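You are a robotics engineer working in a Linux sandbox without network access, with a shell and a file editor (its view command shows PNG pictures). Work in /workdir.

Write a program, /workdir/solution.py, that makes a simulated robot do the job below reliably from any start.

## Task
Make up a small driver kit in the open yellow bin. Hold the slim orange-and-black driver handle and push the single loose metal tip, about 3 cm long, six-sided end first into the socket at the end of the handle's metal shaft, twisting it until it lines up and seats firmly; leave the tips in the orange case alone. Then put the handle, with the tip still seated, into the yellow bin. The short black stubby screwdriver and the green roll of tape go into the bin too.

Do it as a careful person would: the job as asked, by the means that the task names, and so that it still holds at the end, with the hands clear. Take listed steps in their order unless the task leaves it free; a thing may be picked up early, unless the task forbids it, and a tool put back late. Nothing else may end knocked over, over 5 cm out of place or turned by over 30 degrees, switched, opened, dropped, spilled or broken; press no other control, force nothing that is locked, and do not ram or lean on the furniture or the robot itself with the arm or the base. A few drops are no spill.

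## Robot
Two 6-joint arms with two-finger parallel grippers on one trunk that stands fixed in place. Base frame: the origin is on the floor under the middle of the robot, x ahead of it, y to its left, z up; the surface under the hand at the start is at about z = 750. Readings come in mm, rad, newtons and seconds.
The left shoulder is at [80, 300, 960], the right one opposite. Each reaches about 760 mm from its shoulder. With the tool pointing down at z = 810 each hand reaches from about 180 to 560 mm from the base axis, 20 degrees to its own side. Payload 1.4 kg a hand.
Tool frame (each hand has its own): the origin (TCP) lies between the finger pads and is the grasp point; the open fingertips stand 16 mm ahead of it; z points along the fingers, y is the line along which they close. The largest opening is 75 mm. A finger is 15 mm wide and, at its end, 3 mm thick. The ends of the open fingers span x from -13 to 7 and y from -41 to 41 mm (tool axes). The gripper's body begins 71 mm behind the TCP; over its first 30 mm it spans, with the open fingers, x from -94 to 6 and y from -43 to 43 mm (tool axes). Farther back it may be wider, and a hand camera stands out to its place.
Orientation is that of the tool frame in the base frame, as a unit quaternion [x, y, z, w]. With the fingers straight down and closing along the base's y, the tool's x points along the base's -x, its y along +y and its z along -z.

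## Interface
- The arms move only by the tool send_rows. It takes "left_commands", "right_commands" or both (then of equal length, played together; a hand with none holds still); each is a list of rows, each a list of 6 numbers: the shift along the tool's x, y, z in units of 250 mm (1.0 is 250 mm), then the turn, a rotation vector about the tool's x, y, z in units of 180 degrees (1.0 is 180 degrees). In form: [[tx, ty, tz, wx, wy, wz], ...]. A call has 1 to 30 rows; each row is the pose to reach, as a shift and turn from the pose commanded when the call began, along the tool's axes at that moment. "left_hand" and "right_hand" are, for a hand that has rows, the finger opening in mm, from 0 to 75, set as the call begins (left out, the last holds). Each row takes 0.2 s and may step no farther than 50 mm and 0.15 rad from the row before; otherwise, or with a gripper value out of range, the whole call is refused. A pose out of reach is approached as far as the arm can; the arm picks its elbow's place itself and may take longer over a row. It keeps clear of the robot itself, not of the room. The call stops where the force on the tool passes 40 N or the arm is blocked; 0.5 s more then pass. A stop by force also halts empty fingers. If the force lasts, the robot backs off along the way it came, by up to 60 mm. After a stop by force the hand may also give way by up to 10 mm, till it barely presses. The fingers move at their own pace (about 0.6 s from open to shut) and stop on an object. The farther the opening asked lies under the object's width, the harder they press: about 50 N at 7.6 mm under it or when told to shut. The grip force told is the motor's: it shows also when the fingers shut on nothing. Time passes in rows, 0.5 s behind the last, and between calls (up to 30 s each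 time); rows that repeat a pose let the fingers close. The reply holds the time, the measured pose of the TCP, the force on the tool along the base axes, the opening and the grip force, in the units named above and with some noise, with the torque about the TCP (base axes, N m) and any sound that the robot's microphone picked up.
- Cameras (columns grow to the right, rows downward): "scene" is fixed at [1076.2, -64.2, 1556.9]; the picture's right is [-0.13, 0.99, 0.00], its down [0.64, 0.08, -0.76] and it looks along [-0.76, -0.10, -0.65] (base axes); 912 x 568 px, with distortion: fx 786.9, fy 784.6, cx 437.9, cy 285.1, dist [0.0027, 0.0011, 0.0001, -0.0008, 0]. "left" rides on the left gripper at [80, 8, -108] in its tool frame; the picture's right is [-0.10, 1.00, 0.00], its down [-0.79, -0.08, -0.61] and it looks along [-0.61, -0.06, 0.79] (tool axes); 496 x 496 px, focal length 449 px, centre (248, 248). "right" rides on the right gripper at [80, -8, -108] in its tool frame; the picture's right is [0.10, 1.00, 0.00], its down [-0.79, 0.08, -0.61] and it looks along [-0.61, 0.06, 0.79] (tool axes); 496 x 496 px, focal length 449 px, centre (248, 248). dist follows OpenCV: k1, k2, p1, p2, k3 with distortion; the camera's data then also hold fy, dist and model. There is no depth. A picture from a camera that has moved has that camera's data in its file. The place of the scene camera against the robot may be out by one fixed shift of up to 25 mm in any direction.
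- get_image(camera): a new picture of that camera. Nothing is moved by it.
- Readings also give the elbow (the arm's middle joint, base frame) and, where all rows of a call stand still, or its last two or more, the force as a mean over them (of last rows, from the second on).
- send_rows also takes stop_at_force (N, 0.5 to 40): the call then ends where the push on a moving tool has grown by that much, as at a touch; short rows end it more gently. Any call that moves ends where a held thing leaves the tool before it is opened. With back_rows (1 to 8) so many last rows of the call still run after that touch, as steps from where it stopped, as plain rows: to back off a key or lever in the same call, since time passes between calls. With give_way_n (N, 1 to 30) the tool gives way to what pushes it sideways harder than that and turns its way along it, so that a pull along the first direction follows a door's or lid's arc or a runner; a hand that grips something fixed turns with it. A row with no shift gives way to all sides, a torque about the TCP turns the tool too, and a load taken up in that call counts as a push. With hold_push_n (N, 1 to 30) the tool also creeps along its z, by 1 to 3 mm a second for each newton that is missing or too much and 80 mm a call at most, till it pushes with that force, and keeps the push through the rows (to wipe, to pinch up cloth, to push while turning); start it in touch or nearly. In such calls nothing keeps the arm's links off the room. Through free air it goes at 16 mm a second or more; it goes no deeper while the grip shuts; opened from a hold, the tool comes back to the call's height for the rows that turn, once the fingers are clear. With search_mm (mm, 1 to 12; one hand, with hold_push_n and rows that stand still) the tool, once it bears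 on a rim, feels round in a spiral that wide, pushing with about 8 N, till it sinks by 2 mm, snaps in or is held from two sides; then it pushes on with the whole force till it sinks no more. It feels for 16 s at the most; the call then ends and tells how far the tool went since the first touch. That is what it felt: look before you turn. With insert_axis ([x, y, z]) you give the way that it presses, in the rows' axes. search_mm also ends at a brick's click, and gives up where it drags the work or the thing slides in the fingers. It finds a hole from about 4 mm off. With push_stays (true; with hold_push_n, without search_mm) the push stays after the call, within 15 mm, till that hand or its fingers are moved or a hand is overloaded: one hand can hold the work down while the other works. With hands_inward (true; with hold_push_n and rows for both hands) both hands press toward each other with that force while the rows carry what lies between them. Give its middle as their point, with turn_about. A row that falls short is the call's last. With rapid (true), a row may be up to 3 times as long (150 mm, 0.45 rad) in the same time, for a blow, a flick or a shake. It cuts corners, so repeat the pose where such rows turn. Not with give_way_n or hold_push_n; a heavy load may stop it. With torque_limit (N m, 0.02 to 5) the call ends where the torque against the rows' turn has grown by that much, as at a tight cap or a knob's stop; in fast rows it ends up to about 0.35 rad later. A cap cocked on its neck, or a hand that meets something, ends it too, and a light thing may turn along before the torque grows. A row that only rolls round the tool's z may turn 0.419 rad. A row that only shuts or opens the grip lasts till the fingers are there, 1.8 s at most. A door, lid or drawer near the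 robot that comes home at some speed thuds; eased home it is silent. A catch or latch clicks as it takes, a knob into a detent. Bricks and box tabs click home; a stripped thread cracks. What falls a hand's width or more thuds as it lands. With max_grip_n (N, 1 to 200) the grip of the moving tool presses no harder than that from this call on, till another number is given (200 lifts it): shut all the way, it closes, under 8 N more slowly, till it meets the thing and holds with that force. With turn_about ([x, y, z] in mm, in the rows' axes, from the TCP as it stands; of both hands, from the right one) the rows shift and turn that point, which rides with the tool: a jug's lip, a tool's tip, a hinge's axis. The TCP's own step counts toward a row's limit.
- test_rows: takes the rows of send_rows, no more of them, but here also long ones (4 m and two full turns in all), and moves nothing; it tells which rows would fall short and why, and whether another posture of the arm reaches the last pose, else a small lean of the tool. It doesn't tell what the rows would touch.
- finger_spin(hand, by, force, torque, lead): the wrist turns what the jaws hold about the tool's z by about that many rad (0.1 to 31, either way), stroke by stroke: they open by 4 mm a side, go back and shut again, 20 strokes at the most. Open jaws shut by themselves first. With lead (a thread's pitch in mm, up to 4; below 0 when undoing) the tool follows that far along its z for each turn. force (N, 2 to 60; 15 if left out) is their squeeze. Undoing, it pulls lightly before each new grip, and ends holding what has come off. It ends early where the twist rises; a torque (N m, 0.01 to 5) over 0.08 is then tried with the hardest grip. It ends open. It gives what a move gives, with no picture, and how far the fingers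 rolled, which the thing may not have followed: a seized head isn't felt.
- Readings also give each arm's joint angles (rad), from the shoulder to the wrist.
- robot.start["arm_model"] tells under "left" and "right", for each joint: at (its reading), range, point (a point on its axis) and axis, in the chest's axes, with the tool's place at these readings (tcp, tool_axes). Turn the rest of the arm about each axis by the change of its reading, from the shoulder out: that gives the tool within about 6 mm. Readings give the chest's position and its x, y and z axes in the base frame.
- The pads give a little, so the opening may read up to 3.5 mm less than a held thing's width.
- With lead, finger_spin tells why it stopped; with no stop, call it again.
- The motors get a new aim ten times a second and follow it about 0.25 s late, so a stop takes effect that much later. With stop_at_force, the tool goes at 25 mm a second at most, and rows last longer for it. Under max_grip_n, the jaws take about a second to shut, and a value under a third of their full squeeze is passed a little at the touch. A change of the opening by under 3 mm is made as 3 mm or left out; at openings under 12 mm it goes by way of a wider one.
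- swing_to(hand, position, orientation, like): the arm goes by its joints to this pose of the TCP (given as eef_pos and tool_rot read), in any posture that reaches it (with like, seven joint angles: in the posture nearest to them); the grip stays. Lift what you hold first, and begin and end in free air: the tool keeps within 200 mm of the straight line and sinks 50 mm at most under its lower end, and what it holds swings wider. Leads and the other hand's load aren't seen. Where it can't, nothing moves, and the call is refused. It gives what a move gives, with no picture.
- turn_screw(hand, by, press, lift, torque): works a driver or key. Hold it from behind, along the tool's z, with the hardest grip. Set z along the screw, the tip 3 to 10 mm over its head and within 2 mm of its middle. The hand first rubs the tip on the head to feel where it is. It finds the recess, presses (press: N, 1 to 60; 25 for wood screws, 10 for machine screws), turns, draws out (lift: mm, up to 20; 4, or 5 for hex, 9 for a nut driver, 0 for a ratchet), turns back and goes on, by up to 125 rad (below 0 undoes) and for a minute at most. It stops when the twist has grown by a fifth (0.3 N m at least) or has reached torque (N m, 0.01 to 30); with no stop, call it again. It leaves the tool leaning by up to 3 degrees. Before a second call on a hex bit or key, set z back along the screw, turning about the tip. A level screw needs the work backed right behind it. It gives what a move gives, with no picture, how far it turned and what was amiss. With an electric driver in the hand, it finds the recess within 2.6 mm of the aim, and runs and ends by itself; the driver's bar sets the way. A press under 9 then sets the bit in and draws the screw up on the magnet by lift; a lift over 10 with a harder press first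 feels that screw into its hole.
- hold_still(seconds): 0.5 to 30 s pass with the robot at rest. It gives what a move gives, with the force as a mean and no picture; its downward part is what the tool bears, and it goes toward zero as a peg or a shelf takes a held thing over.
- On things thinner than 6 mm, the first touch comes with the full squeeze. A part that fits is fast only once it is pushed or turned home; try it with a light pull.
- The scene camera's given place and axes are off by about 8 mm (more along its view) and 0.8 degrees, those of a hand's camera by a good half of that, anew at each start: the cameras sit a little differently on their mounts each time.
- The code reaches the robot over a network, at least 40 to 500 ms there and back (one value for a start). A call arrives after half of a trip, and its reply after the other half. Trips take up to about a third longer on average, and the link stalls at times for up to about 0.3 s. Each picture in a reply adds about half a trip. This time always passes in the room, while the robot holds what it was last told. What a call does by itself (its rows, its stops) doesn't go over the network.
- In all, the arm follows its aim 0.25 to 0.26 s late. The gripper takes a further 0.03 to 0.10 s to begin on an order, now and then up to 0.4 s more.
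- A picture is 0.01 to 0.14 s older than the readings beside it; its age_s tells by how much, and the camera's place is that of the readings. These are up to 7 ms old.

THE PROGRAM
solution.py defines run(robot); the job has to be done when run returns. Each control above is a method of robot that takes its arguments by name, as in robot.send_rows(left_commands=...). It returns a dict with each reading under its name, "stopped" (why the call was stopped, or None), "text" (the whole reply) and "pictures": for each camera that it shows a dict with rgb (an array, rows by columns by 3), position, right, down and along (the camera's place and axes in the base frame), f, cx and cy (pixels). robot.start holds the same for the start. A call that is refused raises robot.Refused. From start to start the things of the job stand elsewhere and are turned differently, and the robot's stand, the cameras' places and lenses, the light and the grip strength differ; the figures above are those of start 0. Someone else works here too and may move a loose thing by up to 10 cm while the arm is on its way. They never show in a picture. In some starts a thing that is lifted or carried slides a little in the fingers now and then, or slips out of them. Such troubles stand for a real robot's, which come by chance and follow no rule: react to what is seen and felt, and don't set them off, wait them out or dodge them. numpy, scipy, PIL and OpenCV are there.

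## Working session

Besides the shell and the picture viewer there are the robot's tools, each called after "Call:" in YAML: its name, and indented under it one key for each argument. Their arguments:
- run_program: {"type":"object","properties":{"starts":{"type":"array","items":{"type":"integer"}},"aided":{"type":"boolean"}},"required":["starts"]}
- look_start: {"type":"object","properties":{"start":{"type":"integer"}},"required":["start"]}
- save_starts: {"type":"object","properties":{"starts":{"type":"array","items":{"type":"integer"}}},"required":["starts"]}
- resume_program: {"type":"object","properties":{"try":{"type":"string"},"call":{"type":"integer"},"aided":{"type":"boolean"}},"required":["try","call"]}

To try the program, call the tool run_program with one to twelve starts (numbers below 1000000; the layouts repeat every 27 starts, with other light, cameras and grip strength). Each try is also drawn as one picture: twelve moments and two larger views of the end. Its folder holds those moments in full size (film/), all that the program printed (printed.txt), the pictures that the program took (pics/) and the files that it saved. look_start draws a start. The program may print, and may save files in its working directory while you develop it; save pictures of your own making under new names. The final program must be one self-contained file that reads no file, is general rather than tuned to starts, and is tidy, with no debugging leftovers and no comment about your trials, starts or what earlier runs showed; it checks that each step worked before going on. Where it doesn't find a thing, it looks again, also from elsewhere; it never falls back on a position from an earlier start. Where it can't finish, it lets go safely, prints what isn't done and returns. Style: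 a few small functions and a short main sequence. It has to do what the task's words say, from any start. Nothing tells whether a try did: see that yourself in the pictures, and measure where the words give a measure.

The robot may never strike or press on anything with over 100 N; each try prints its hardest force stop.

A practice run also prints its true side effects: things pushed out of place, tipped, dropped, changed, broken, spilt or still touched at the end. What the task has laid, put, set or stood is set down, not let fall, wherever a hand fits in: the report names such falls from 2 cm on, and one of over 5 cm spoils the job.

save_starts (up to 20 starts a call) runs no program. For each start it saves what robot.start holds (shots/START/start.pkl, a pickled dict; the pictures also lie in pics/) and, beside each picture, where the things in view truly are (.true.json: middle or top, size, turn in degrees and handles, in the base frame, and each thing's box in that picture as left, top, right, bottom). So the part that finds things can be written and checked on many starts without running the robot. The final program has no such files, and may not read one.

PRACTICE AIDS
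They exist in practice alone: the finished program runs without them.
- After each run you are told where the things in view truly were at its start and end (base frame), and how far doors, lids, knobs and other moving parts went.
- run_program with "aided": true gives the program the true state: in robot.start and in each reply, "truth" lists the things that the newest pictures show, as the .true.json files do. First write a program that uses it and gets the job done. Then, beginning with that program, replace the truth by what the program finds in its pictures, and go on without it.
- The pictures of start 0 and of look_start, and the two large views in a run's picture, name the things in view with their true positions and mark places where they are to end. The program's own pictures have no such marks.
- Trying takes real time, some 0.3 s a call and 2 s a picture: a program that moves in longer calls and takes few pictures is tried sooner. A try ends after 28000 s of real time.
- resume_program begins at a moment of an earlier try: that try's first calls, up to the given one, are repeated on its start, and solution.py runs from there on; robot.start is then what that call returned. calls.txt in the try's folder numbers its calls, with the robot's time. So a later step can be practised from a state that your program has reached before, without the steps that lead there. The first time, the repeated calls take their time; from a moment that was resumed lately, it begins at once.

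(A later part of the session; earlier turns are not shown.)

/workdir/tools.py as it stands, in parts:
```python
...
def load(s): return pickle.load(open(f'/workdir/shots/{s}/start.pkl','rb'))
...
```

Call:
run_program:
  starts: [0]
  aided: true

```text
start 0: the program ran to its end; ended at 26 s after 22 calls; force stops 0; side effects: none; picture: runs/003_start0/film.png
truly, at the start (base frame, mm): bit handle middle [470.0, 0.0, 759.0], turned -90.0 degrees; parts bin middle [507.0, -428.0, 816.0], turned 91.0 degrees; insulating tape middle [485.0, -86.0, 759.0], turned -180.0 degrees; stubby screwdriver middle [458.0, 200.0, 766.0], turned -57.0 degrees; T10 star bit middle [430.0, -215.0, 752.0], turned -90.0 degrees; tweezers leg middle [602.0, 153.0, 754.0], turned to -0.0 degrees (shut 0.0, open 6.0); small plastic cup middle [650.0, 380.0, 772.0], turned 90.0 degrees; tweezers middle [608.0, 156.0, 754.0], turned 90.0 degrees; steel parts dish middle [680.0, 200.0, 759.0], turned 86.0 degrees; soldering iron plug middle [665.0, -570.0, 807.0], turned 90.0 degrees; soldering iron cord middle [781.0, -377.0, 778.0]; disc drive tray middle [783.0, -404.0, 764.0], slid to 0.0 (shut 0.0, open 95.0); laptop bottom shell middle [781.0, -117.0, 775.0], turned 90.0 degrees; disc drive middle [794.0, -407.0, 765.0], turned 97.0 degrees; palm rest middle [802.0, -411.0, 756.0], turned 90.0 degrees; laptop display middle [796.0, -131.0, 758.0], turned 90.0 degrees
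truly, at the end (base frame, mm): bit handle middle [470.0, 0.0, 759.0], turned -90.0 degrees; parts bin middle [507.0, -428.0, 816.0], turned 91.0 degrees; insulating tape middle [485.0, -86.0, 759.0], turned -180.0 degrees; stubby screwdriver middle [458.0, 200.0, 766.0], turned -57.0 degrees; T10 star bit middle [430.0, -215.0, 752.0], turned -90.0 degrees; tweezers middle [608.0, 156.0, 754.0], turned 90.0 degrees; tweezers leg middle [602.0, 153.0, 754.0], turned to -0.0 degrees (shut 0.0, open 6.0); steel parts dish middle [680.0, 200.0, 759.0], turned 86.0 degrees; laptop bottom shell middle [781.0, -117.0, 775.0], turned 90.0 degrees; laptop display middle [796.0, -131.0, 758.0], turned 90.0 degrees; soldering iron cord middle [781.0, -377.0, 778.0]; palm rest middle [802.0, -411.0, 756.0], turned 90.0 degrees; soldering iron plug middle [665.0, -570.0, 807.0], turned 90.0 degrees; laptop speaker middle [833.0, 124.0, 756.0], turned 105.0 degrees
truly, parts that move: tweezers leg turns from 0 (shut) to 6 (open) degrees: -0 at the start, -0 to -0 on the way, -0 at the end; disc drive tray slides from 0 (shut) to 95 (open) mm: 0 at the start, 0 to 0 on the way, 0 at the end
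 -0.003, -0.003]
left_contact_force: [0.7, 0.5, -0.3]
left_moment: [0.01, -0.01, -0.02]
left_finger_gap: 74.9
left_finger_force: 0.1
left_joint angles: [0.005, 0.466, 0.0, 1.623, 1.056, 1.566, -0.005]
left_elbow: [199.1, 299.0, 1195.8]
right_eef_pos: [428.8, -215.3, 901.6]
right_tool_rot: [-0.003, 1.0, -0.002, 0.003]
right_contact_force: [-8.8, -2.0, -1.6]
right_moment: [0.02, -0.04, 0.04]
right_finger_gap: 74.9
right_finger_force: 0.0
right_joint angles: [0.204, 0.604, 0.0, 1.346, 1.185, 1.576, 0.199]
right_elbow: [226.0, -264.9, 1177.1]
right joints allow a turn about the tool's z of: [1.92, -2.269]
chest position: [0.1, 0.0, 959.9]
chest axes: [[1.0, 0.0, 0.0], [0.0, 1.0, 0.0], [0.0, 0.0, 1.0]]
dict_keys(['stopped', 'text', 't', 'left_eef_pos', 'left_tool_rot', 'left_contact_force', 'left_moment', 'left_finger_gap', 'left_finger_force', 'left_joint angles', 'left_elbow', 'right_eef_pos', 'right_tool_rot', 'right_contact_force', 'right_moment', 'right_finger_gap', 'right_finger_force', 'right_joint angles', 'right_elbow', "right joints allow a turn about the tool's z of", 'chest position', 'chest axes', 'truth', 'pictures'])
right t 2.8 err [2.  1.4 3. ] [ 0.23 -0.46  0.11] None [0.2, 0.5, 2.1] [] 1.3
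right t 3.8 err [0.4 0.6 0.4] [ 0.11 -0.11  0.  ] None [-0.5, -0.2, 2.1] [] 0.9
right t 4.8 err [0.5 0.4 0.4] [ 0.11 -0.11 -0.11] None [1.2, 0.6, 1.1] [] 0.9
dict_keys(['stopped', 'text', 'taken', 'truth', 'pictures'])
taken
right t 8.6 err [-4.5 -4.  -9.4] [-0.49  1.62 -1.13] None [3.2, 1.7, -1.7] [] 3.3
right t 9.6 err [-1.  -0.8 -1.2] [-0.16  0.49  0.08] None [-1.2, -0.7, -1.6] [] 0.9
right t 10.7 err [0.9 1.5 0.5] [ 0.16 -0.32  0.32] None [1.2, 0.0, -1.3] [] 0.8
right t 12.6 err [1.  1.2 1. ] [ 0.16 -0.32  0.32] None [1.5, 1.8, -1.1] [] 1.3
right t 13.6 err [-0.6 -0.4  0.7] [0.   0.16 0.16] None [-3.2, -0.2, -0.4] [] 0.9
left t 16.5 err [-13.7  47.7  -1.4] [-0.46  0.57 -0.34] None [9.3, -5.4, 0.6] [] 1.9
left t 17.9 err [3.3 0.2 7.9] [-0.11 -0.92  0.34] None [-3.2, 2.6, 0.7] [] 1.9
left t 19.0 err [ 0.5  1.4 -2.2] [ 0.34 -0.23  0.11] None [-9.9, 6.6, 0.5] [] 1.2
left t 20.0 err [ 1.1 -0.1 -0.1] [-0.   -0.23  0.11] None [-0.1, 1.1, 1.0] [] 0.9
left t 22.0 err [ -0.4   1.  -11.9] [ 0.8   1.15 -0.34] None [8.6, -5.7, -0.6] [] 1.5
[[-0.87  0.    0.5 ]
 [ 0.    1.   -0.  ]
 [-0.5   0.   -0.87]]
left t 23.8 err [-0.7 -2.2  1.6] [-0.22  0.2  -0.06] None [4.9, -4.9, -1.6] [] 2.1
left t 24.8 err [-0.7 -0.7  1.5] [-0.39 -0.02  0.13] None [3.4, -4.5, -0.3] [] 0.9
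```

```bash
cd /workdir; ls runs/003_start0 runs/003_start0/*/; head -5 runs/003_start0/printed.txt; cat runs/003_start0/calls.txt | cut -c1-200 | head -30; python3 -c "
import cv2,glob,numpy as np
f=sorted(glob.glob('runs/003_start0/pics/*.png')); print(f)
ims=[cv2.imread(x) for x in f if 'scene' not in x][-5:]
ims.append(np.zeros_like(ims[0]))
cv2.imwrite('/tmp/a.png',np.vstack([np.hstack(ims[:3]),np.hstack(ims[3:6])]))"
```

```text
runs/003_start0:
calls.txt
film
film.png
log.pkl
pics
printed.txt
solution.py

runs/003_start0/film/:
00_0s.png
01_5s.png
02_5s.png
03_11s.png
04_11s.png
05_16s.png
06_16s.png
07_22s.png
08_22s.png
09_26s.png
10_26s.png
11_26s.png

runs/003_start0/pics/:
000_left.json
000_left.png
000_right.json
000_right.png
000_scene.json
000_scene.png
005_right.json
005_right.png
011_right.json
011_right.png
014_right.json
014_right.png
020_left.json
020_left.png
025_left.json
025_left.png
026_scene.json
026_scene.png
['Refused', 'start']
right t 1.4 err [-1.2 -0.3  1.6] [-0.23 -0.34  0.34] None [-8.8, -2.0, -1.6] [] 1.5
t: 1.4
left_eef_pos: [396.1, 297.8, 886.0]
left_tool_rot: [0.005, 1.0, -0.003, -0.003]
1 1.4 s send_rows
2 2.8 s send_rows
3 3.8 s send_rows
4 4.8 s send_rows
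5 5.1 s get_image
6 8.6 s send_rows
7 9.6 s send_rows
8 10.7 s send_rows
9 10.9 s get_image
10 12.6 s send_rows
11 13.6 s send_rows
12 13.9 s get_image
13 16.5 s send_rows
14 17.9 s send_rows
15 19.0 s send_rows
16 20.0 s send_rows
17 20.3 s get_image
18 22.0 s send_rows
19 23.8 s send_rows
20 24.8 s send_rows
21 25.1 s get_image
22 25.5 s get_image
['runs/003_start0/pics/000_left.png', 'runs/003_start0/pics/000_right.png', 'runs/003_start0/pics/000_scene.png', 'runs/003_start0/pics/005_right.png', 'runs/003_start0/pics/011_right.png', 'runs/003_start0/pics/014_right.png', 'runs/003_start0/pics/020_left.png', 'runs/003_start0/pics/025_left.png', 'runs/003_start0/pics/026_scene.png']
```

View /tmp/a.png

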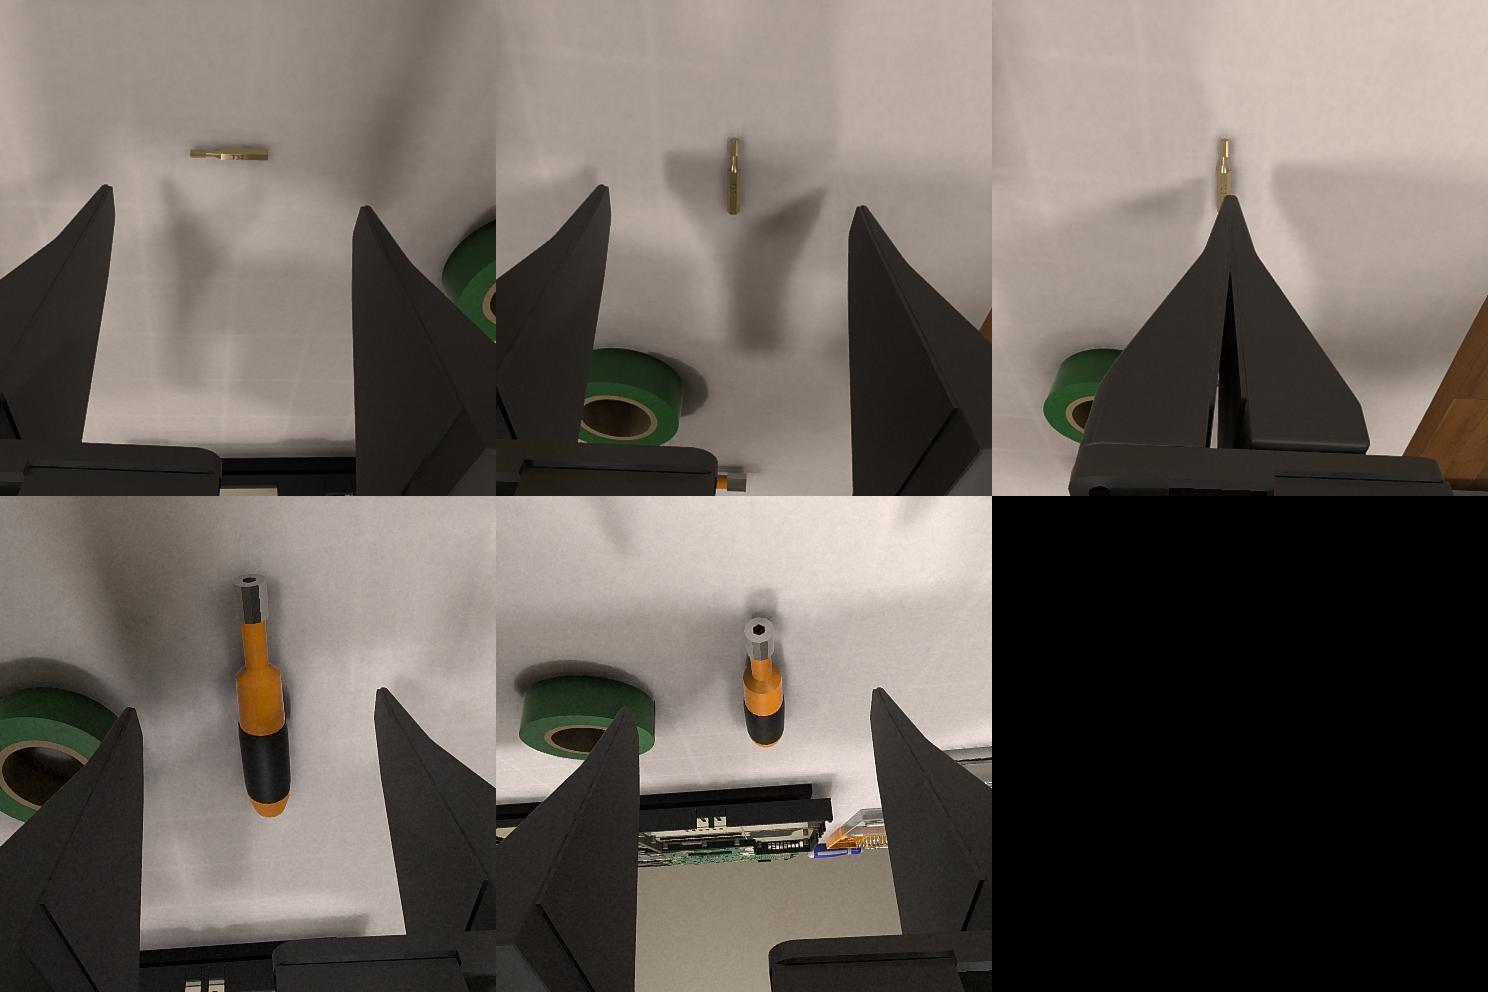

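```bash
cd /workdir; python3 -c "
import cv2,glob,numpy as np
d='runs/003_start0/pics/'
def crop(f,x,y,r=50,s=5): 
    im=cv2.imread(d+f); return cv2.resize(im[y-r:y+r,x-r:x+r],None,fx=s,fy=s,interpolation=cv2.INTER_CUBIC)
a=[crop('005_right.png',230,155),crop('011_right.png',238,176),crop('014_right.png',236,190),crop('020_left.png',252,110),crop('025_left.png',263,150),crop('020_left.png',262,270)]
cv2.imwrite('/tmp/a.png',np.vstack([np.hstack(a[:3]),np.hstack(a[3:6])]))"
```

```text
(no output)
```

View /tmp/a.png

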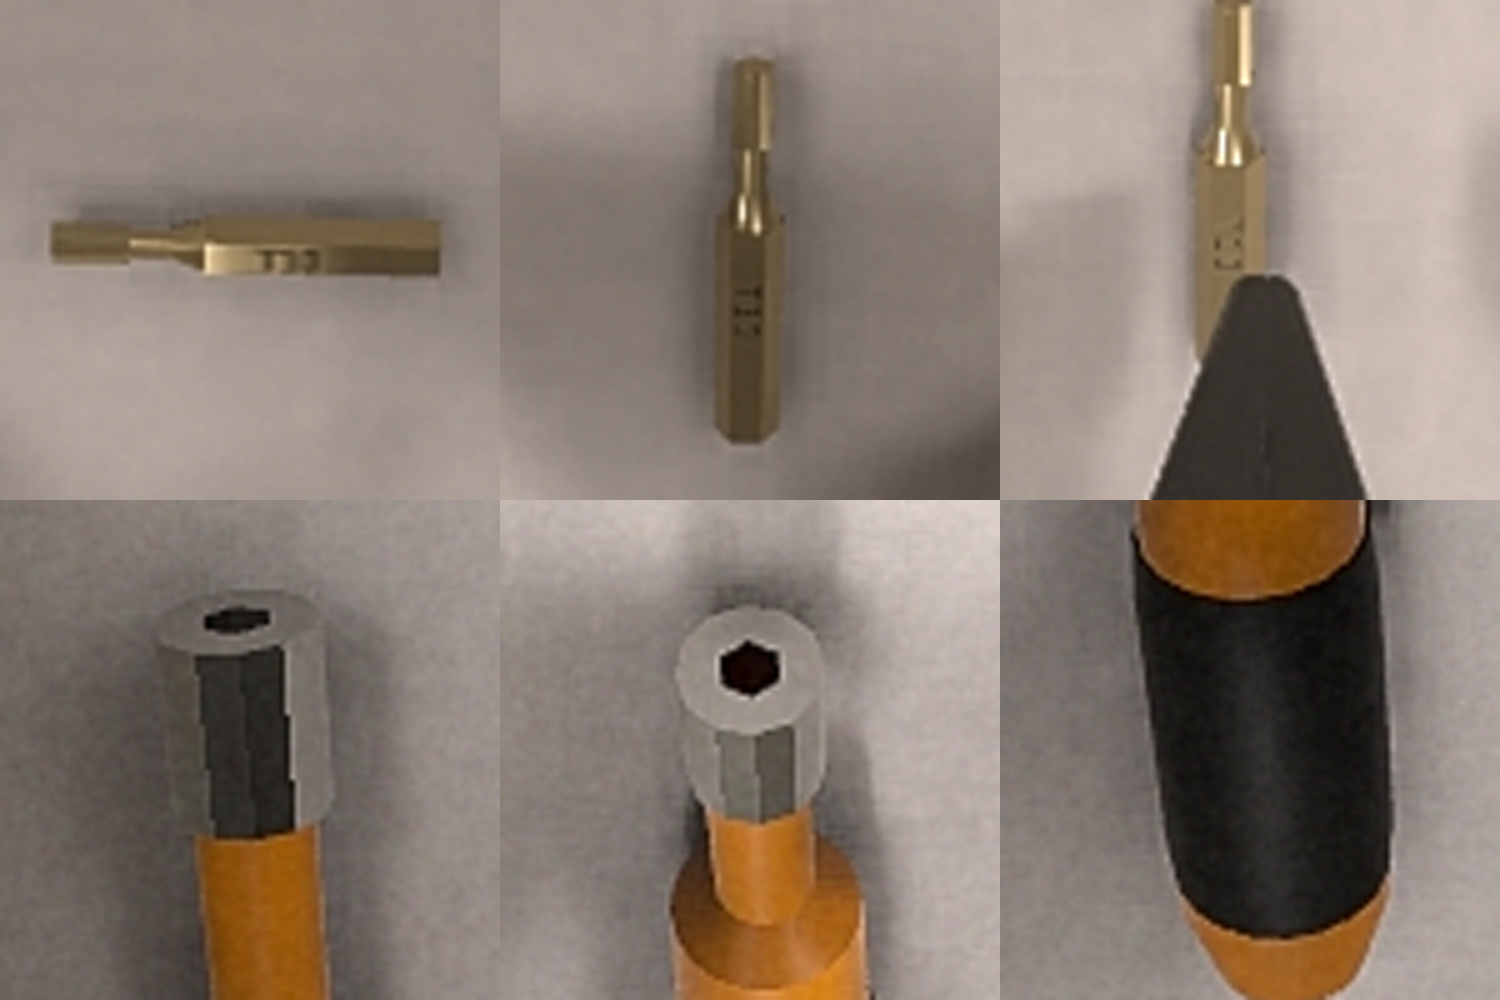

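View /workdir/runs/003_start0/film.png

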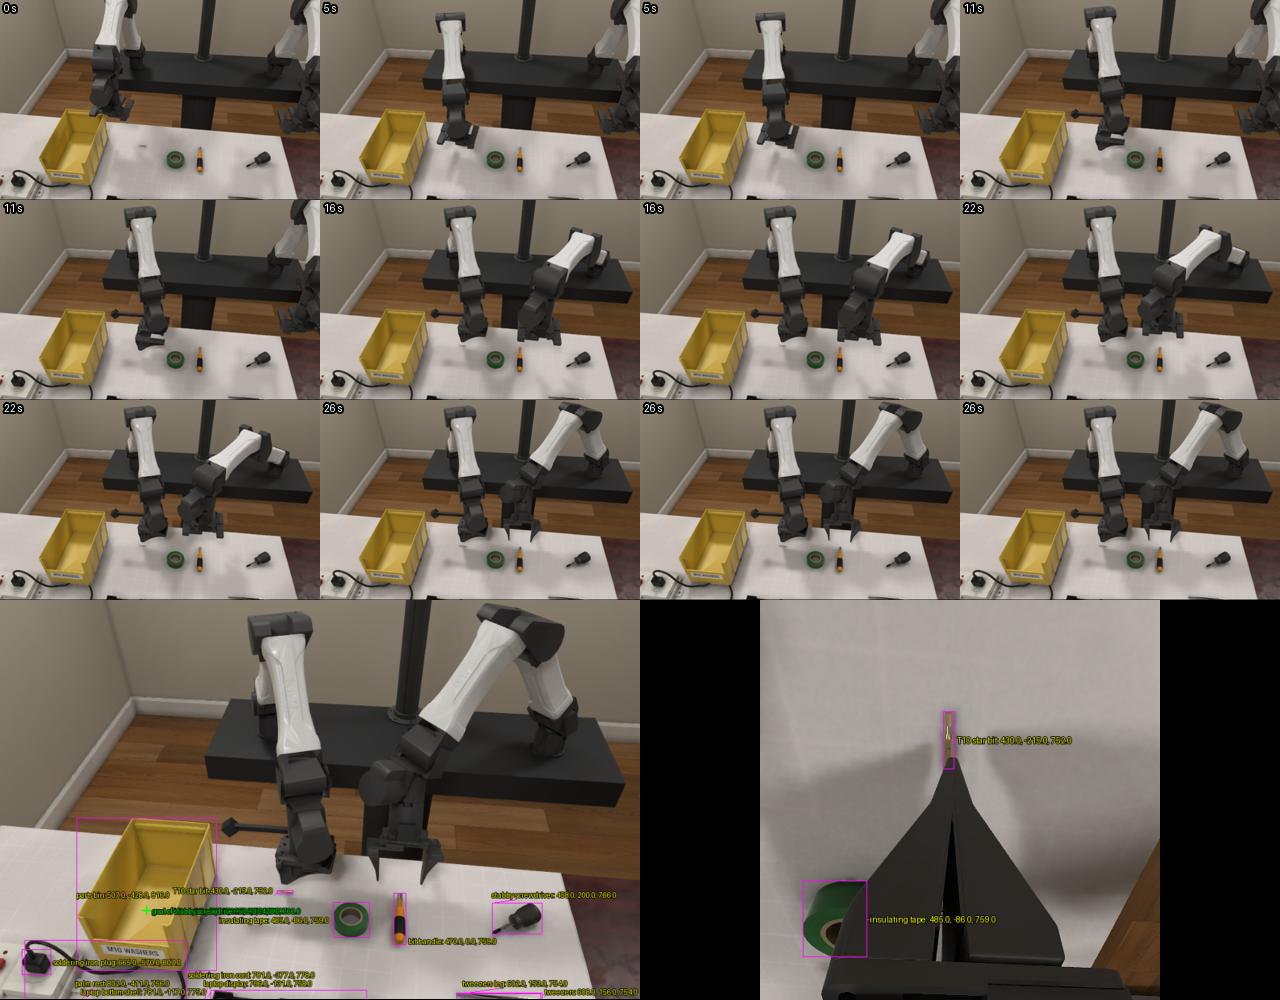

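```bash
cd /workdir; cat > kin.py <<'E'
import numpy as np
from scipy.spatial.transform import Rotation as Rot
np.set_printoptions(precision=2, suppress=True, linewidth=200)
SIDE={'left':1,'right':-1}
UPPER,FORE,FORE_BEND,WRIST=264.0,252.2,0.240,74.2
TCP_OFF=np.array([44.0,0,166.3])
LOW=np.array([-2.58,-1.536,0.035,-1.536,-1.536,-2.059]); HIGH=np.array([2.58,2.059,3.054,1.536,1.536,2.059])
def rx(a): c,s=np.cos(a),np.sin(a); return np.array([[1,0,0],[0,c,-s],[0,s,c]])
def ry(a): c,s=np.cos(a),np.sin(a); return np.array([[c,0,s],[0,1,0],[-s,0,c]])
def rz(a): c,s=np.cos(a),np.sin(a); return np.array([[c,-s,0],[s,c,0],[0,0,1]])
def unit(v): v=np.asarray(v,float); return v/np.linalg.norm(v)
def fk(h,q):
    A=rz(q[0]); t=q[1]+q[2]+q[3]
    sh=np.array([60,300*SIDE[h],960.])+20*A[:,0]
    el=sh+UPPER*(A@ry(q[1]))[:,2]; w4=el+FORE*(A@ry(q[1]+q[2]-FORE_BEND))[:,2]
    L=A@ry(t); W=w4+WRIST*L[:,2]; R=L@rx(q[4])@rz(q[5])
    return W+R@TCP_OFF,R,(sh,el,w4,W)
def ik(h,p,R):
    W=p-R@TCP_OFF-np.array([60,300*SIDE[h],960.])
    q0=np.arctan2(W[1],W[0]); M=rz(-q0)@R
    q4=-np.arcsin(np.clip(M[1,2],-1,1)); t=np.arctan2(M[0,2],M[2,2])%(2*np.pi); q5=np.arctan2(M[1,0],M[1,1])
    r=np.hypot(W[0],W[1])-20-WRIST*np.sin(t); z=W[2]-WRIST*np.cos(t)
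    c=(r*r+z*z-UPPER**2-FORE**2)/(2*UPPER*FORE)
    if abs(c)>1: return None
    b=np.arccos(c); q1=np.arctan2(r,z)-np.arctan2(FORE*np.sin(b),UPPER+FORE*c); q2=b+FORE_BEND
    return np.array([q0,q1,q2,t-q1-q2,q4,q5])
def margin(q):
    if q is None: return -1
    return min((q-LOW).min(),(HIGH-q).min(),q[2]-FORE_BEND-0.15)
def joints(h,a):
    s=-SIDE[h]; return np.array([s*a[0],a[1],a[3],a[4],s*(a[5]-np.pi/2),s*a[6]])
def down(yaw,pitch=0,roll=0):
    return rz(np.radians(yaw))@rx(np.pi)@ry(np.radians(pitch))@rx(np.radians(roll))
E
python3 -c "
from kin import *; from tools import *
E=[]
for s in range(40):
    d=load(s)
    for h in SIDE:
        m=d['arm_model'][h]; q=joints(h,m['at']); p,R,_=fk(h,q)
        E.append(np.r_[R.T@(np.array(m['tcp'])+[0,0,960]-p), np.degrees(Rot.from_matrix(R.T@np.array(m['tool_axes']).T).as_rotvec()), np.abs(ik(h,p,R)-q).max()])
print(np.mean(E,0),np.std(E,0))
import pickle
for c,r,s in pickle.load(open('runs/003_start0/log.pkl','rb')):
    for h in SIDE: print(fk(h,joints(h,s[h+'_joint angles']))[0]-s[h+'_eef_pos'],end=' ')
    print()
print('bit pick, hex to +x')
for P in [(430,-215),(430,-15),(430,-65),(380,-115),(330,-215),(480,-215),(480,-115)]:
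    print(P,[ (pt,round(margin(ik('right',np.array([*P,766.]),down(90,pt))),2)) for pt in (-30,-20,-10,0,10,20,30)], 'left',[ (pt,round(margin(ik('left',np.array([*P,766.]),down(90,pt))),2)) for pt in (-40,-20,-10,0)])
print('handle')
for P in [(470,0),(470,200),(420,100),(520,0),(520,100),(370,0)]:
    print(P,[ (pt,round(margin(ik('left',np.array([P[0]-10,P[1],766.]),down(180,pt))),2)) for pt in (-40,-30,-20,-10,0,10)])
print(down(90,20))
"

```

```text
[-0.05 -0.01 -0.22 -0.    0.    0.    0.  ] [0.03 0.03 0.04 0.   0.   0.   0.  ]
[0.2  0.04 0.24] [ 0.06 -0.11 -0.26] 
[0.2  0.04 0.24] [ 0.17  0.2  -0.25] 
[0.2  0.04 0.24] [-0.47  0.1   0.22] 
[ 0.29  0.23 -0.29] [-0.77 -0.1  -0.08] 
[-0.   -0.21 -0.24] [-0.25  0.15  0.21] 
[-0.   -0.21 -0.24] [-0.25  0.15  0.21] 
bit pick, hex to +x
(430, -215) [(-30, np.float64(0.1)), (-20, np.float64(0.21)), (-10, np.float64(0.3)), (0, np.float64(0.38)), (10, np.float64(0.45)), (20, np.float64(0.53)), (30, np.float64(0.6))] left [(-40, -1), (-20, -1), (-10, -1), (0, -1)]
(430, -15) [(-30, np.float64(-0.31)), (-20, np.float64(-0.22)), (-10, np.float64(-0.15)), (0, np.float64(-0.09)), (10, np.float64(-0.04)), (20, np.float64(-0.0)), (30, np.float64(0.02))] left [(-40, np.float64(0.97)), (-20, np.float64(0.87)), (-10, np.float64(0.65)), (0, np.float64(0.39))]
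(430, -65) [(-30, np.float64(-0.23)), (-20, np.float64(-0.14)), (-10, np.float64(-0.06)), (0, np.float64(0.01)), (10, np.float64(0.07)), (20, np.float64(0.11)), (30, np.float64(0.15))] left [(-40, np.float64(1.01)), (-20, np.float64(0.67)), (-10, np.float64(0.3)), (0, -1)]
(380, -115) [(-30, np.float64(-0.2)), (-20, np.float64(-0.1)), (-10, np.float64(-0.01)), (0, np.float64(0.07)), (10, np.float64(0.14)), (20, np.float64(0.21)), (30, np.float64(0.26))] left [(-40, np.float64(1.08)), (-20, np.float64(0.66)), (-10, np.float64(0.21)), (0, -1)]
(330, -215) [(-30, np.float64(-0.02)), (-20, np.float64(0.11)), (-10, np.float64(0.23)), (0, np.float64(0.34)), (10, np.float64(0.44)), (20, np.float64(0.54)), (30, np.float64(0.64))] left [(-40, np.float64(0.83)), (-20, -1), (-10, -1), (0, -1)]
(480, -215) [(-30, np.float64(0.14)), (-20, np.float64(0.24)), (-10, np.float64(0.32)), (0, np.float64(0.39)), (10, np.float64(0.46)), (20, np.float64(0.52)), (30, np.float64(0.59))] left [(-40, -1), (-20, -1), (-10, -1), (0, -1)]
(480, -115) [(-30, np.float64(-0.08)), (-20, np.float64(0.02)), (-10, np.float64(0.1)), (0, np.float64(0.16)), (10, np.float64(0.22)), (20, np.float64(0.27)), (30, np.float64(0.31))] left [(-40, np.float64(0.52)), (-20, -1), (-10, -1), (0, -1)]
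handle
(470, 0) [(-40, np.float64(1.09)), (-30, np.float64(1.11)), (-20, np.float64(0.88)), (-10, np.float64(0.56)), (0, -1), (10, -1)]
(470, 200) [(-40, np.float64(0.8)), (-30, np.float64(0.98)), (-20, np.float64(1.19)), (-10, np.float64(0.96)), (0, np.float64(0.67)), (10, np.float64(0.36))]
(420, 100) [(-40, np.float64(0.82)), (-30, np.float64(0.98)), (-20, np.float64(1.17)), (-10, np.float64(0.97)), (0, np.float64(0.72)), (10, np.float64(0.45))]
(520, 0) [(-40, np.float64(1.08)), (-30, np.float64(0.84)), (-20, np.float64(0.5)), (-10, -1), (0, -1), (10, -1)]
(520, 100) [(-40, np.float64(1.23)), (-30, np.float64(1.22)), (-20, np.float64(0.97)), (-10, np.float64(0.64)), (0, np.float64(-0.02)), (10, -1)]
(370, 0) [(-40, np.float64(1.0)), (-30, np.float64(1.15)), (-20, np.float64(1.09)), (-10, np.float64(0.88)), (0, np.float64(0.67)), (10, np.float64(0.43))]
[[ 0.    1.    0.  ]
 [ 0.94 -0.    0.34]
 [ 0.34  0.   -0.94]]
```

```bash
cd /workdir; sed -i 's/TCP_OFF=np.array(\[44.0,0,166.3\])/TCP_OFF=np.array([43.95,0,166.08])/' kin.py; cat > /tmp/s.py <<'E'
import sys; sys.path.insert(0,'/workdir')
from kin import *
from scipy.optimize import differential_evolution
def cfg(v,phi,pb=0,ph=-20):
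    x,y,z,az,el,ro=v; P=np.array([x,y,z])
    F=down(az,el,ro)   # x = u, z = right approach
    RR=F@ry(np.radians(pb)); pR=P-F[:,0]*16-RR[:,2]*14
    G=F@rx(np.radians(phi))@rz(np.pi)
    RL=G@ry(np.radians(ph)); pL=P-G[:,0]*48-RL[:,2]*7
    return (pR,RR),(pL,RL)
for phi in (60,90,120,-60,-90,-120):
    def cost(v):
        m=9
        for t in (-15,0,15):
            a,b=cfg(v,phi+t); qa,qb=ik('right',*a),ik('left',*b); m=min(m,margin(qa),margin(qb))
            if m<0: return -m
        for h,q in (('right',qa),('left',qb)):
            m=min(m,(fk(h,q)[2][3][2]-900)/50)
        return -m
    r=differential_evolution(cost,[(280,520),(-100,200),(850,1050),(0,180),(-50,50),(-120,120)],seed=1,maxiter=120,popsize=15,tol=1e-3,polish=False)
    a,b=cfg(r.x,phi); qa,qb=ik('right',*a),ik('left',*b)
    print(phi,r.x,round(-r.fun,2),'\n  R',qa,'z',a[1][:,2],'W',fk('right',qa)[2][3],'\n  L',qb,'z',b[1][:,2],'W',fk('left',qb)[2][3])
E
python3 /tmp/s.py
```

```text
60 [ 519.96  199.99 1012.33   84.25   -0.43  -98.28] 0.43 
  R [ 1.03  1.04  1.3  -1.11  1.11  1.27] z [ 0.98 -0.1   0.14] W [336.63 158.   986.85] 
  L [-0.16  0.16  1.69  0.64 -0.38 -1.63] z [ 0.61  0.28 -0.74] W [ 413.57  242.   1151.58]
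90 [280.15 199.99 865.85 122.99 -49.54 -57.66] 0.42 
  R [1.41 0.7  1.65 0.13 1.12 1.48] z [ 0.93  0.12 -0.35] W [133.81 146.   973.99] 
  L [ 0.27  0.36  2.36  0.86  0.54 -1.41] z [-0.21 -0.59 -0.78] W [287.06 363.92 940.37]
120 [280.03 199.81 874.85 131.44 -49.99 -80.99] 0.38 
  R [ 1.31  0.67  2.19 -1.16  0.7   0.78] z [ 0.82  0.56 -0.1 ] W [157.92  69.39 938.89] 
  L [ 0.3   0.36  2.37  0.91  0.59 -1.43] z [-0.22 -0.65 -0.73] W [281.07 367.6  940.55]
-60 [280.09 199.96 850.     0.   -17.99  69.12] 0.58 
  R [ 1.07  0.63  2.18 -0.83 -0.58 -1.47] z [-0.11  0.93 -0.34] W [242.91  31.7  929.56] 
  L [-0.4   0.36  1.98  0.83 -0.15 -0.35] z [ 0.04  0.15 -0.99] W [ 362.92  171.79 1007.55]
-90 [280.01 199.83 850.01   0.01 -25.38  68.75] 0.69 
  R [ 1.04  0.63  2.16 -0.79 -0.65 -1.37] z [-0.16  0.93 -0.33] W [253.85  31.99 934.69] 
  L [-0.11  0.37  2.05  0.75  0.35 -0.25] z [-0.07 -0.34 -0.94] W [378.18 264.25 986.7 ]
-120 [280.51 144.56 934.11   8.26 -22.75  78.6 ] 0.67 
  R [ 0.91  0.34  2.38 -0.86 -0.86 -1.38] z [-0.22  0.96 -0.18] W [264.79 -36.1  990.11] 
  L [-0.1   0.06  2.18  0.66  0.63 -0.6 ] z [ 0.13 -0.61 -0.78] W [ 342.1   272.23 1045.38]
```

```bash
cd /workdir; cat > dev.py <<'E'
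import time, pickle, cv2
class B:
    def __init__(s,r): s.r=r; s.s=r.start; s.log=[]; s.v=True
    def pose(s,h): return np.array(s.s[h+'_eef_pos']), Rot.from_quat(s.s[h+'_tool_rot']).as_matrix()
    def rows(s,h,rows,gap=None,**k):
        a={h+'_commands':[[float(v) for v in np.r_[r[:3]/250,r[3:]/np.pi]] for r in np.array(rows,float)]}
        if gap is not None: a[h+'_hand']=gap
        s.s=s.r.send_rows(**a,**k); return s.s
    def go(s,h,p,R,gap=None,step=40,**k):
        p0,R0=s.pose(h); p=np.array(p,float); d=R0.T@(p-p0); w=Rot.from_matrix(R0.T@R).as_rotvec()
        n=int(max(1,np.ceil(np.linalg.norm(d)/step),np.ceil(np.linalg.norm(w)/.13)))
        s.rows(h,[np.r_[d,w]*(i+1)/n for i in range(n)],gap,**k); p1,R1=s.pose(h)
        if s.v: print(h,'t',s.s['t'],'err',p1-p,np.degrees(Rot.from_matrix(R1@R.T).as_rotvec()),s.s['stopped'],s.s[h+'_contact_force'],s.s[h+'_finger_gap'])
    def shift(s,h,d,gap=None,**k):
        p,R=s.pose(h); s.go(h,p+d,R,gap,**k)
    def pic(s,c):
        r=s.r.get_image(camera=c); s.log.append((c,dict(r),dict(s.s))); return r['pictures'][c]
    def save(s): pickle.dump(s.log,open('log.pkl','wb'))
E
cat > exp.py <<'E'
def run(robot):
    b=B(robot)
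    F=down(0,-20,65); P=np.array([350,100,880.])
    p,R=b.pose('right'); b.go('right',[350,-150,950],down(220))
    b.go('right',[350,-50,950],down(290,0,20))
    for i in range(2): b.go('right',P,F)
    print(b.s['right_joint angles'])
    for ax in range(3):
        p0,R0=b.pose('right'); c=0
        for st in [0.5]*8+[-0.5]*10+[0.5]*2:
            r=np.zeros(6); r[ax]=st; c+=st; b.rows('right',[r]); p,R=b.pose('right')
            print(ax,c,R0.T@(p-p0),np.degrees(Rot.from_matrix(R0.T@R).as_rotvec()),R0.T@b.s['right_contact_force'])
    p0,R0=b.pose('right')
    for i in range(3):
        b.s=robot.hold_still(seconds=3); print('hold',b.pose('right')[0]-p0)
    b.go('left',[450,250,900],down(180))
    b.pic('right'); b.pic('scene')
    b.go('left',[480,200,900],down(230))
    b.pic('right'); b.pic('left')
    b.go('left',[430,200,880],down(180),gap=0)
    b.pic('right'); b.pic('left')
    b.save()
E
cat kin.py dev.py exp.py > solution.py
```

```text
(no output)
```

Call:
run_program:
  starts: [0]

```text
start 0: the program ran to its end; ended at 89 s after 76 calls; force stops 0; side effects: none; picture: runs/004_start0/film.png
truly, at the start (base frame, mm): bit handle middle [470.0, 0.0, 759.0], turned -90.0 degrees; parts bin middle [507.0, -428.0, 816.0], turned 91.0 degrees; insulating tape middle [485.0, -86.0, 759.0], turned -180.0 degrees; stubby screwdriver middle [458.0, 200.0, 766.0], turned -57.0 degrees; T10 star bit middle [430.0, -215.0, 752.0], turned -90.0 degrees; tweezers leg middle [602.0, 153.0, 754.0], turned to -0.0 degrees (shut 0.0, open 6.0); small plastic cup middle [650.0, 380.0, 772.0], turned 90.0 degrees; tweezers middle [608.0, 156.0, 754.0], turned 90.0 degrees; steel parts dish middle [680.0, 200.0, 759.0], turned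 86.0 degrees; soldering iron plug middle [665.0, -570.0, 807.0], turned 90.0 degrees; soldering iron cord middle [781.0, -377.0, 778.0]; disc drive tray middle [783.0, -404.0, 764.0], slid to 0.0 (shut 0.0, open 95.0); laptop bottom shell middle [781.0, -117.0, 775.0], turned 90.0 degrees; disc drive middle [794.0, -407.0, 765.0], turned 97.0 degrees; palm rest middle [802.0, -411.0, 756.0], turned 90.0 degrees; laptop display middle [796.0, -131.0, 758.0], turned 90.0 degrees
truly, at the end (base frame, mm): bit handle middle [470.0, 0.0, 759.0], turned -90.0 degrees; parts bin middle [507.0, -428.0, 816.0], turned 91.0 degrees; insulating tape middle [485.0, -86.0, 759.0], turned -180.0 degrees; stubby screwdriver middle [458.0, 200.0, 766.0], turned -57.0 degrees; tweezers leg middle [602.0, 153.0, 754.0], turned to -0.0 degrees (shut 0.0, open 6.0); tweezers middle [608.0, 156.0, 754.0], turned 90.0 degrees; steel parts dish middle [680.0, 200.0, 759.0], turned 86.0 degrees; small plastic cup middle [650.0, 380.0, 772.0], turned 90.0 degrees; T10 star bit middle [430.0, -215.0, 752.0], turned -90.0 degrees
truly, parts that move: tweezers leg turns from 0 (shut) to 6 (open) degrees: -0 at the start, -0 to -0 on the way, -0 at the end; disc drive tray slides from 0 (shut) to 95 (open) mm: 0 at the start, 0 to 0 on the way, 0 at the end; bit case lid turns from 0 (shut) to 180 (open) degrees: 180 at the start, 180 to 180 on the way, 180 at the end; multimeter dial turns from 0 (shut) to 120 (open) degrees: 0 at the start, 0 to 0 on the way, 0 at the end
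-0.14  1.3  -0.17] [0. 0. 0.] [ 1.25 -1.38  0.67]
1 4.0 [-0.11  1.51 -0.4 ] [ 0.11  0.09 -0.08] [ 2.01 -1.29  0.6 ]
1 3.5 [-0.45  1.76 -0.39] [ 0.11  0.09 -0.08] [ 0.36 -0.85 -0.73]
1 3.0 [-0.39  1.65 -0.45] [ 0.11  0.09 -0.08] [ 0.46 -1.15  0.57]
1 2.5 [-0.36  1.73 -0.41] [0.12 0.15 0.02] [ 0.85 -0.81  0.28]
1 2.0 [-0.86  1.67 -0.1 ] [ 0.1  -0.01 -0.02] [0.79 0.01 0.33]
1 1.5 [-0.83  1.75 -0.06] [ 0.1  -0.01 -0.02] [0.36 0.57 0.48]
1 1.0 [-0.83  1.75 -0.06] [ 0.1  -0.01 -0.02] [ 1.1  -0.98  0.2 ]
1 0.5 [-0.86  1.67 -0.1 ] [ 0.1  -0.01 -0.02] [-0.08  0.97  0.23]
1 0.0 [-0.86  1.67 -0.1 ] [ 0.1  -0.01 -0.02] [0.11 0.29 0.8 ]
1 -0.5 [-0.9   1.58 -0.14] [ 0.1  -0.01 -0.02] [0.37 0.81 1.48]
1 -1.0 [-0.8   1.55 -0.16] [ 0.1  -0.01 -0.02] [0.64 1.74 1.25]
1 -0.5 [-0.8   1.51 -0.07] [ 0.1  -0.01 -0.02] [-0.24  1.37 -0.24]
1 0.0 [-0.8   1.51 -0.07] [ 0.1  -0.01 -0.02] [-1.24 -0.06 -0.35]
2 0.5 [-0.03 -0.09 -0.04] [ 0.01  0.1  -0.06] [ 0.59  1.68 -0.33]
2 1.0 [-0.16 -0.27  0.21] [-0.02 -0.06 -0.1 ] [-0.55  1.46 -0.42]
2 1.5 [-0.16 -0.31  0.3 ] [-0.02 -0.06 -0.1 ] [-1.22  1.01 -0.41]
2 2.0 [-0.06 -0.34  0.28] [-0.02 -0.06 -0.1 ] [-2.07  1.7  -0.42]
2 2.5 [-1.16 -0.15  1.04] [-0.03 -0.16 -0.03] [-1.33  0.34 -0.39]
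2 3.0 [-1.19 -0.27  1.09] [-0.03 -0.16 -0.03] [-1.95  1.35 -1.02]
2 3.5 [-1.19 -0.27  1.09] [-0.03 -0.16 -0.03] [-1.21  0.08 -1.17]
2 4.0 [-1.7  -0.67  1.35] [-0.03 -0.16 -0.03] [-2.13  1.97 -3.49]
2 3.5 [-1.7  -0.67  1.35] [-0.03 -0.16 -0.03] [-2.23  0.38 -2.24]
2 3.0 [-1.74 -0.79  1.4 ] [-0.03 -0.16 -0.03] [-1.02  1.1  -2.02]
2 2.5 [-1.4  -1.37  1.35] [ 0.03 -0.17 -0.02] [0.07 0.   0.44]
2 2.0 [-1.17 -1.26  1.18] [ 0.03 -0.17 -0.02] [-0.51  0.74 -1.42]
2 1.5 [-1.08 -1.33  1.26] [ 0.03 -0.17 -0.02] [ 0.14  0.88 -0.25]
2 1.0 [-0.42 -1.    0.75] [ 0.06 -0.02  0.01] [-0.6   0.01  0.23]
2 0.5 [-0.42 -1.    0.75] [ 0.06 -0.02  0.01] [ 0.09 -0.03 -0.01]
2 0.0 [ 0.3  -1.45  0.1 ] [ 0.17  0.07 -0.07] [-0.41  1.5   1.14]
2 -0.5 [-0.04 -1.37  0.47] [ 0.04 -0.08 -0.09] [-0.35 -0.21  0.24]
2 -1.0 [ 0.24 -1.29  0.06] [ 0.17  0.07 -0.07] [0.81 0.45 1.64]
2 -0.5 [ 0.18 -1.26  0.3 ] [ 0.06 -0.02  0.01] [-0.09  0.11  0.6 ]
2 0.0 [ 0.08 -1.23  0.31] [ 0.06 -0.02  0.01] [-0.4   0.4   0.74]
hold [0.1 0.  0.1]
hold [0.1 0.  0.1]
hold [0.1 0.  0.1]
left t 82.0 err [-1.9  1.1  0.9] [-0.23 -0.34 -0.23] None [-9.0, 1.5, -1.7] 74.9
left t 85.2 err [1.4 1.7 1. ] [0.1  0.05 0.31] None [-6.7, 1.4, -2.8] 74.9
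left t 88.3 err [ 0.4 -1.8 -6.5] [0.34 1.26 0.46] None [-3.7, 1.0, -1.3] 0.0
```

```bash
cd /workdir; head -32 runs/004_start0/printed.txt; cat > view.py <<'E'
import sys,cv2,glob,numpy as np
def montage(ims,cols=3,out='/tmp/a.png',size=None):
    if size: ims=[cv2.resize(i,(size,int(size*i.shape[0]/i.shape[1])),interpolation=cv2.INTER_AREA if size<i.shape[1] else cv2.INTER_CUBIC) for i in ims]
    h=max(i.shape[0] for i in ims); w=max(i.shape[1] for i in ims)
    ims=[cv2.copyMakeBorder(i,0,h-i.shape[0],0,w-i.shape[1],0) for i in ims]
    while len(ims)%cols: ims.append(np.zeros_like(ims[0]))
    cv2.imwrite(out,np.vstack([np.hstack(ims[i:i+cols]) for i in range(0,len(ims),cols)]))
def crop(im,x,y,r=50,s=4): return cv2.resize(cv2.getRectSubPix(im,(2*r,2*r),(float(x),float(y))),None,fx=s,fy=s,interpolation=cv2.INTER_CUBIC)
if __name__=='__main__':
    f=[x for x in sorted(glob.glob(sys.argv[1]+'/pics/*.png')) if '/000_' not in x]
    if len(sys.argv)>2: f=eval('f['+sys.argv[2]+']')
    ims=[cv2.imread(x) for x in f]
    for x,i in zip(f,ims): cv2.putText(i,x.split('/')[-1][:-4],(3,15),0,.55,(0,0,255),1)
    montage(ims,cols=int(sys.argv[3]) if len(sys.argv)>3 else 3,size=int(sys.argv[4]) if len(sys.argv)>4 else 496)
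E
python3 view.py runs/004_start0
```

```text
right t 1.9 err [-0.2 -0.4 -1.3] [-0.11 -0.04 -0.38] None [0.1, 0.0, -0.6] 74.9
right t 4.8 err [-0.3  0.3 -1.7] [-0.06  0.73 -0.22] None [5.3, 6.0, 1.9] 74.9
right t 7.8 err [-4.  -2.3  2.3] [-0.39  0.    0.39] None [-5.3, -3.9, 3.0] 74.9
right t 8.9 err [1.  2.  2.2] [ 0.11 -0.67  0.29] None [-0.9, -2.4, 2.3] 74.9
[0.744, 0.48, 0.0, 2.157, -0.401, 0.698, -1.74]
0 0.5 [ 0.43 -0.6  -0.83] [ 0.11  0.09 -0.08] [-3.02  0.78 -1.94]
0 1.0 [ 0.43 -0.6  -0.83] [0.12 0.15 0.02] [-3.39  0.6  -1.24]
0 1.5 [ 2.08  0.42 -1.14] [0.03 0.12 0.19] [-3.81  0.56 -1.81]
0 2.0 [ 2.05  0.34 -1.18] [0.03 0.12 0.19] [-2.75 -0.92 -1.52]
0 2.5 [ 3.    0.03 -0.55] [0.03 0.12 0.19] [-3.76 -0.29 -2.54]
0 3.0 [ 3.09  0.   -0.57] [0.03 0.12 0.19] [-3.68  0.36 -1.24]
0 3.5 [ 3.09  0.   -0.57] [0.03 0.12 0.19] [-2.66  0.48 -1.08]
0 4.0 [ 5.35  0.26 -0.24] [0.06 0.28 0.22] [-0.94  0.58  0.28]
0 3.5 [ 5.28  0.34 -0.09] [0.06 0.28 0.22] [-3.4  -0.01 -1.42]
0 3.0 [4.97 0.26 0.09] [0.06 0.28 0.22] [-0.63  0.05 -0.08]
0 2.5 [5.1  0.31 0.12] [0.06 0.28 0.22] [-2.54  0.17 -1.01]
0 2.0 [5.06 0.23 0.08] [0.06 0.28 0.22] [-1.78  0.21 -0.99]
0 1.5 [4.47 0.15 0.49] [0.04 0.22 0.13] [ 0.06  0.34 -0.28]
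0 1.0 [4.53 0.08 0.34] [0.04 0.22 0.13] [ 0.7  -0.34  1.16]
0 0.5 [4.09 0.64 0.5 ] [0.04 0.22 0.13] [ 2.25 -1.07  1.69]
0 0.0 [4.   0.71 0.42] [0.04 0.22 0.13] [ 1.54 -1.6   0.9 ]
0 -0.5 [3.59 0.86 0.93] [0.02 0.06 0.1 ] [ 2.97 -0.93  0.54]
0 -1.0 [3.5  0.89 0.95] [0.02 0.06 0.1 ] [ 2.6  -0.82  1.37]
0 -0.5 [3.5  0.89 0.95] [0.02 0.03 0.25] [ 1.96 -0.64  0.24]
0 0.0 [3.69 0.92 0.74] [0.02 0.06 0.1 ] [ 2.02 -1.09  0.91]
1 0.5 [ 0.22  0.11 -0.17] [0.03 0.16 0.03] [ 0.84 -1.27  0.51]
1 1.0 [ 0.22  0.11 -0.17] [0.02 0.06 0.1 ] [ 2.47 -0.92  1.44]
1 1.5 [-0.24  1.25  0.03] [0. 0. 0.] [ 1.86 -1.15  0.67]
1 2.0 [-0.33  1.28  0.04] [ 0.01 -0.03  0.16] [ 1.89 -0.98  0.53]
1 2.5 [-0.14  1.26 -0.08] [0. 0. 0.] [ 1.15 -1.68  0.65]
1 3.0 [-0.14  1.3  -0.17] [0. 0. 0.] [ 1.01 -0.67  0.35]
1 3.5 [-0.14  1.3  -0.17] [0. 0. 0.] [ 1.25 -1.38  0.67]
```

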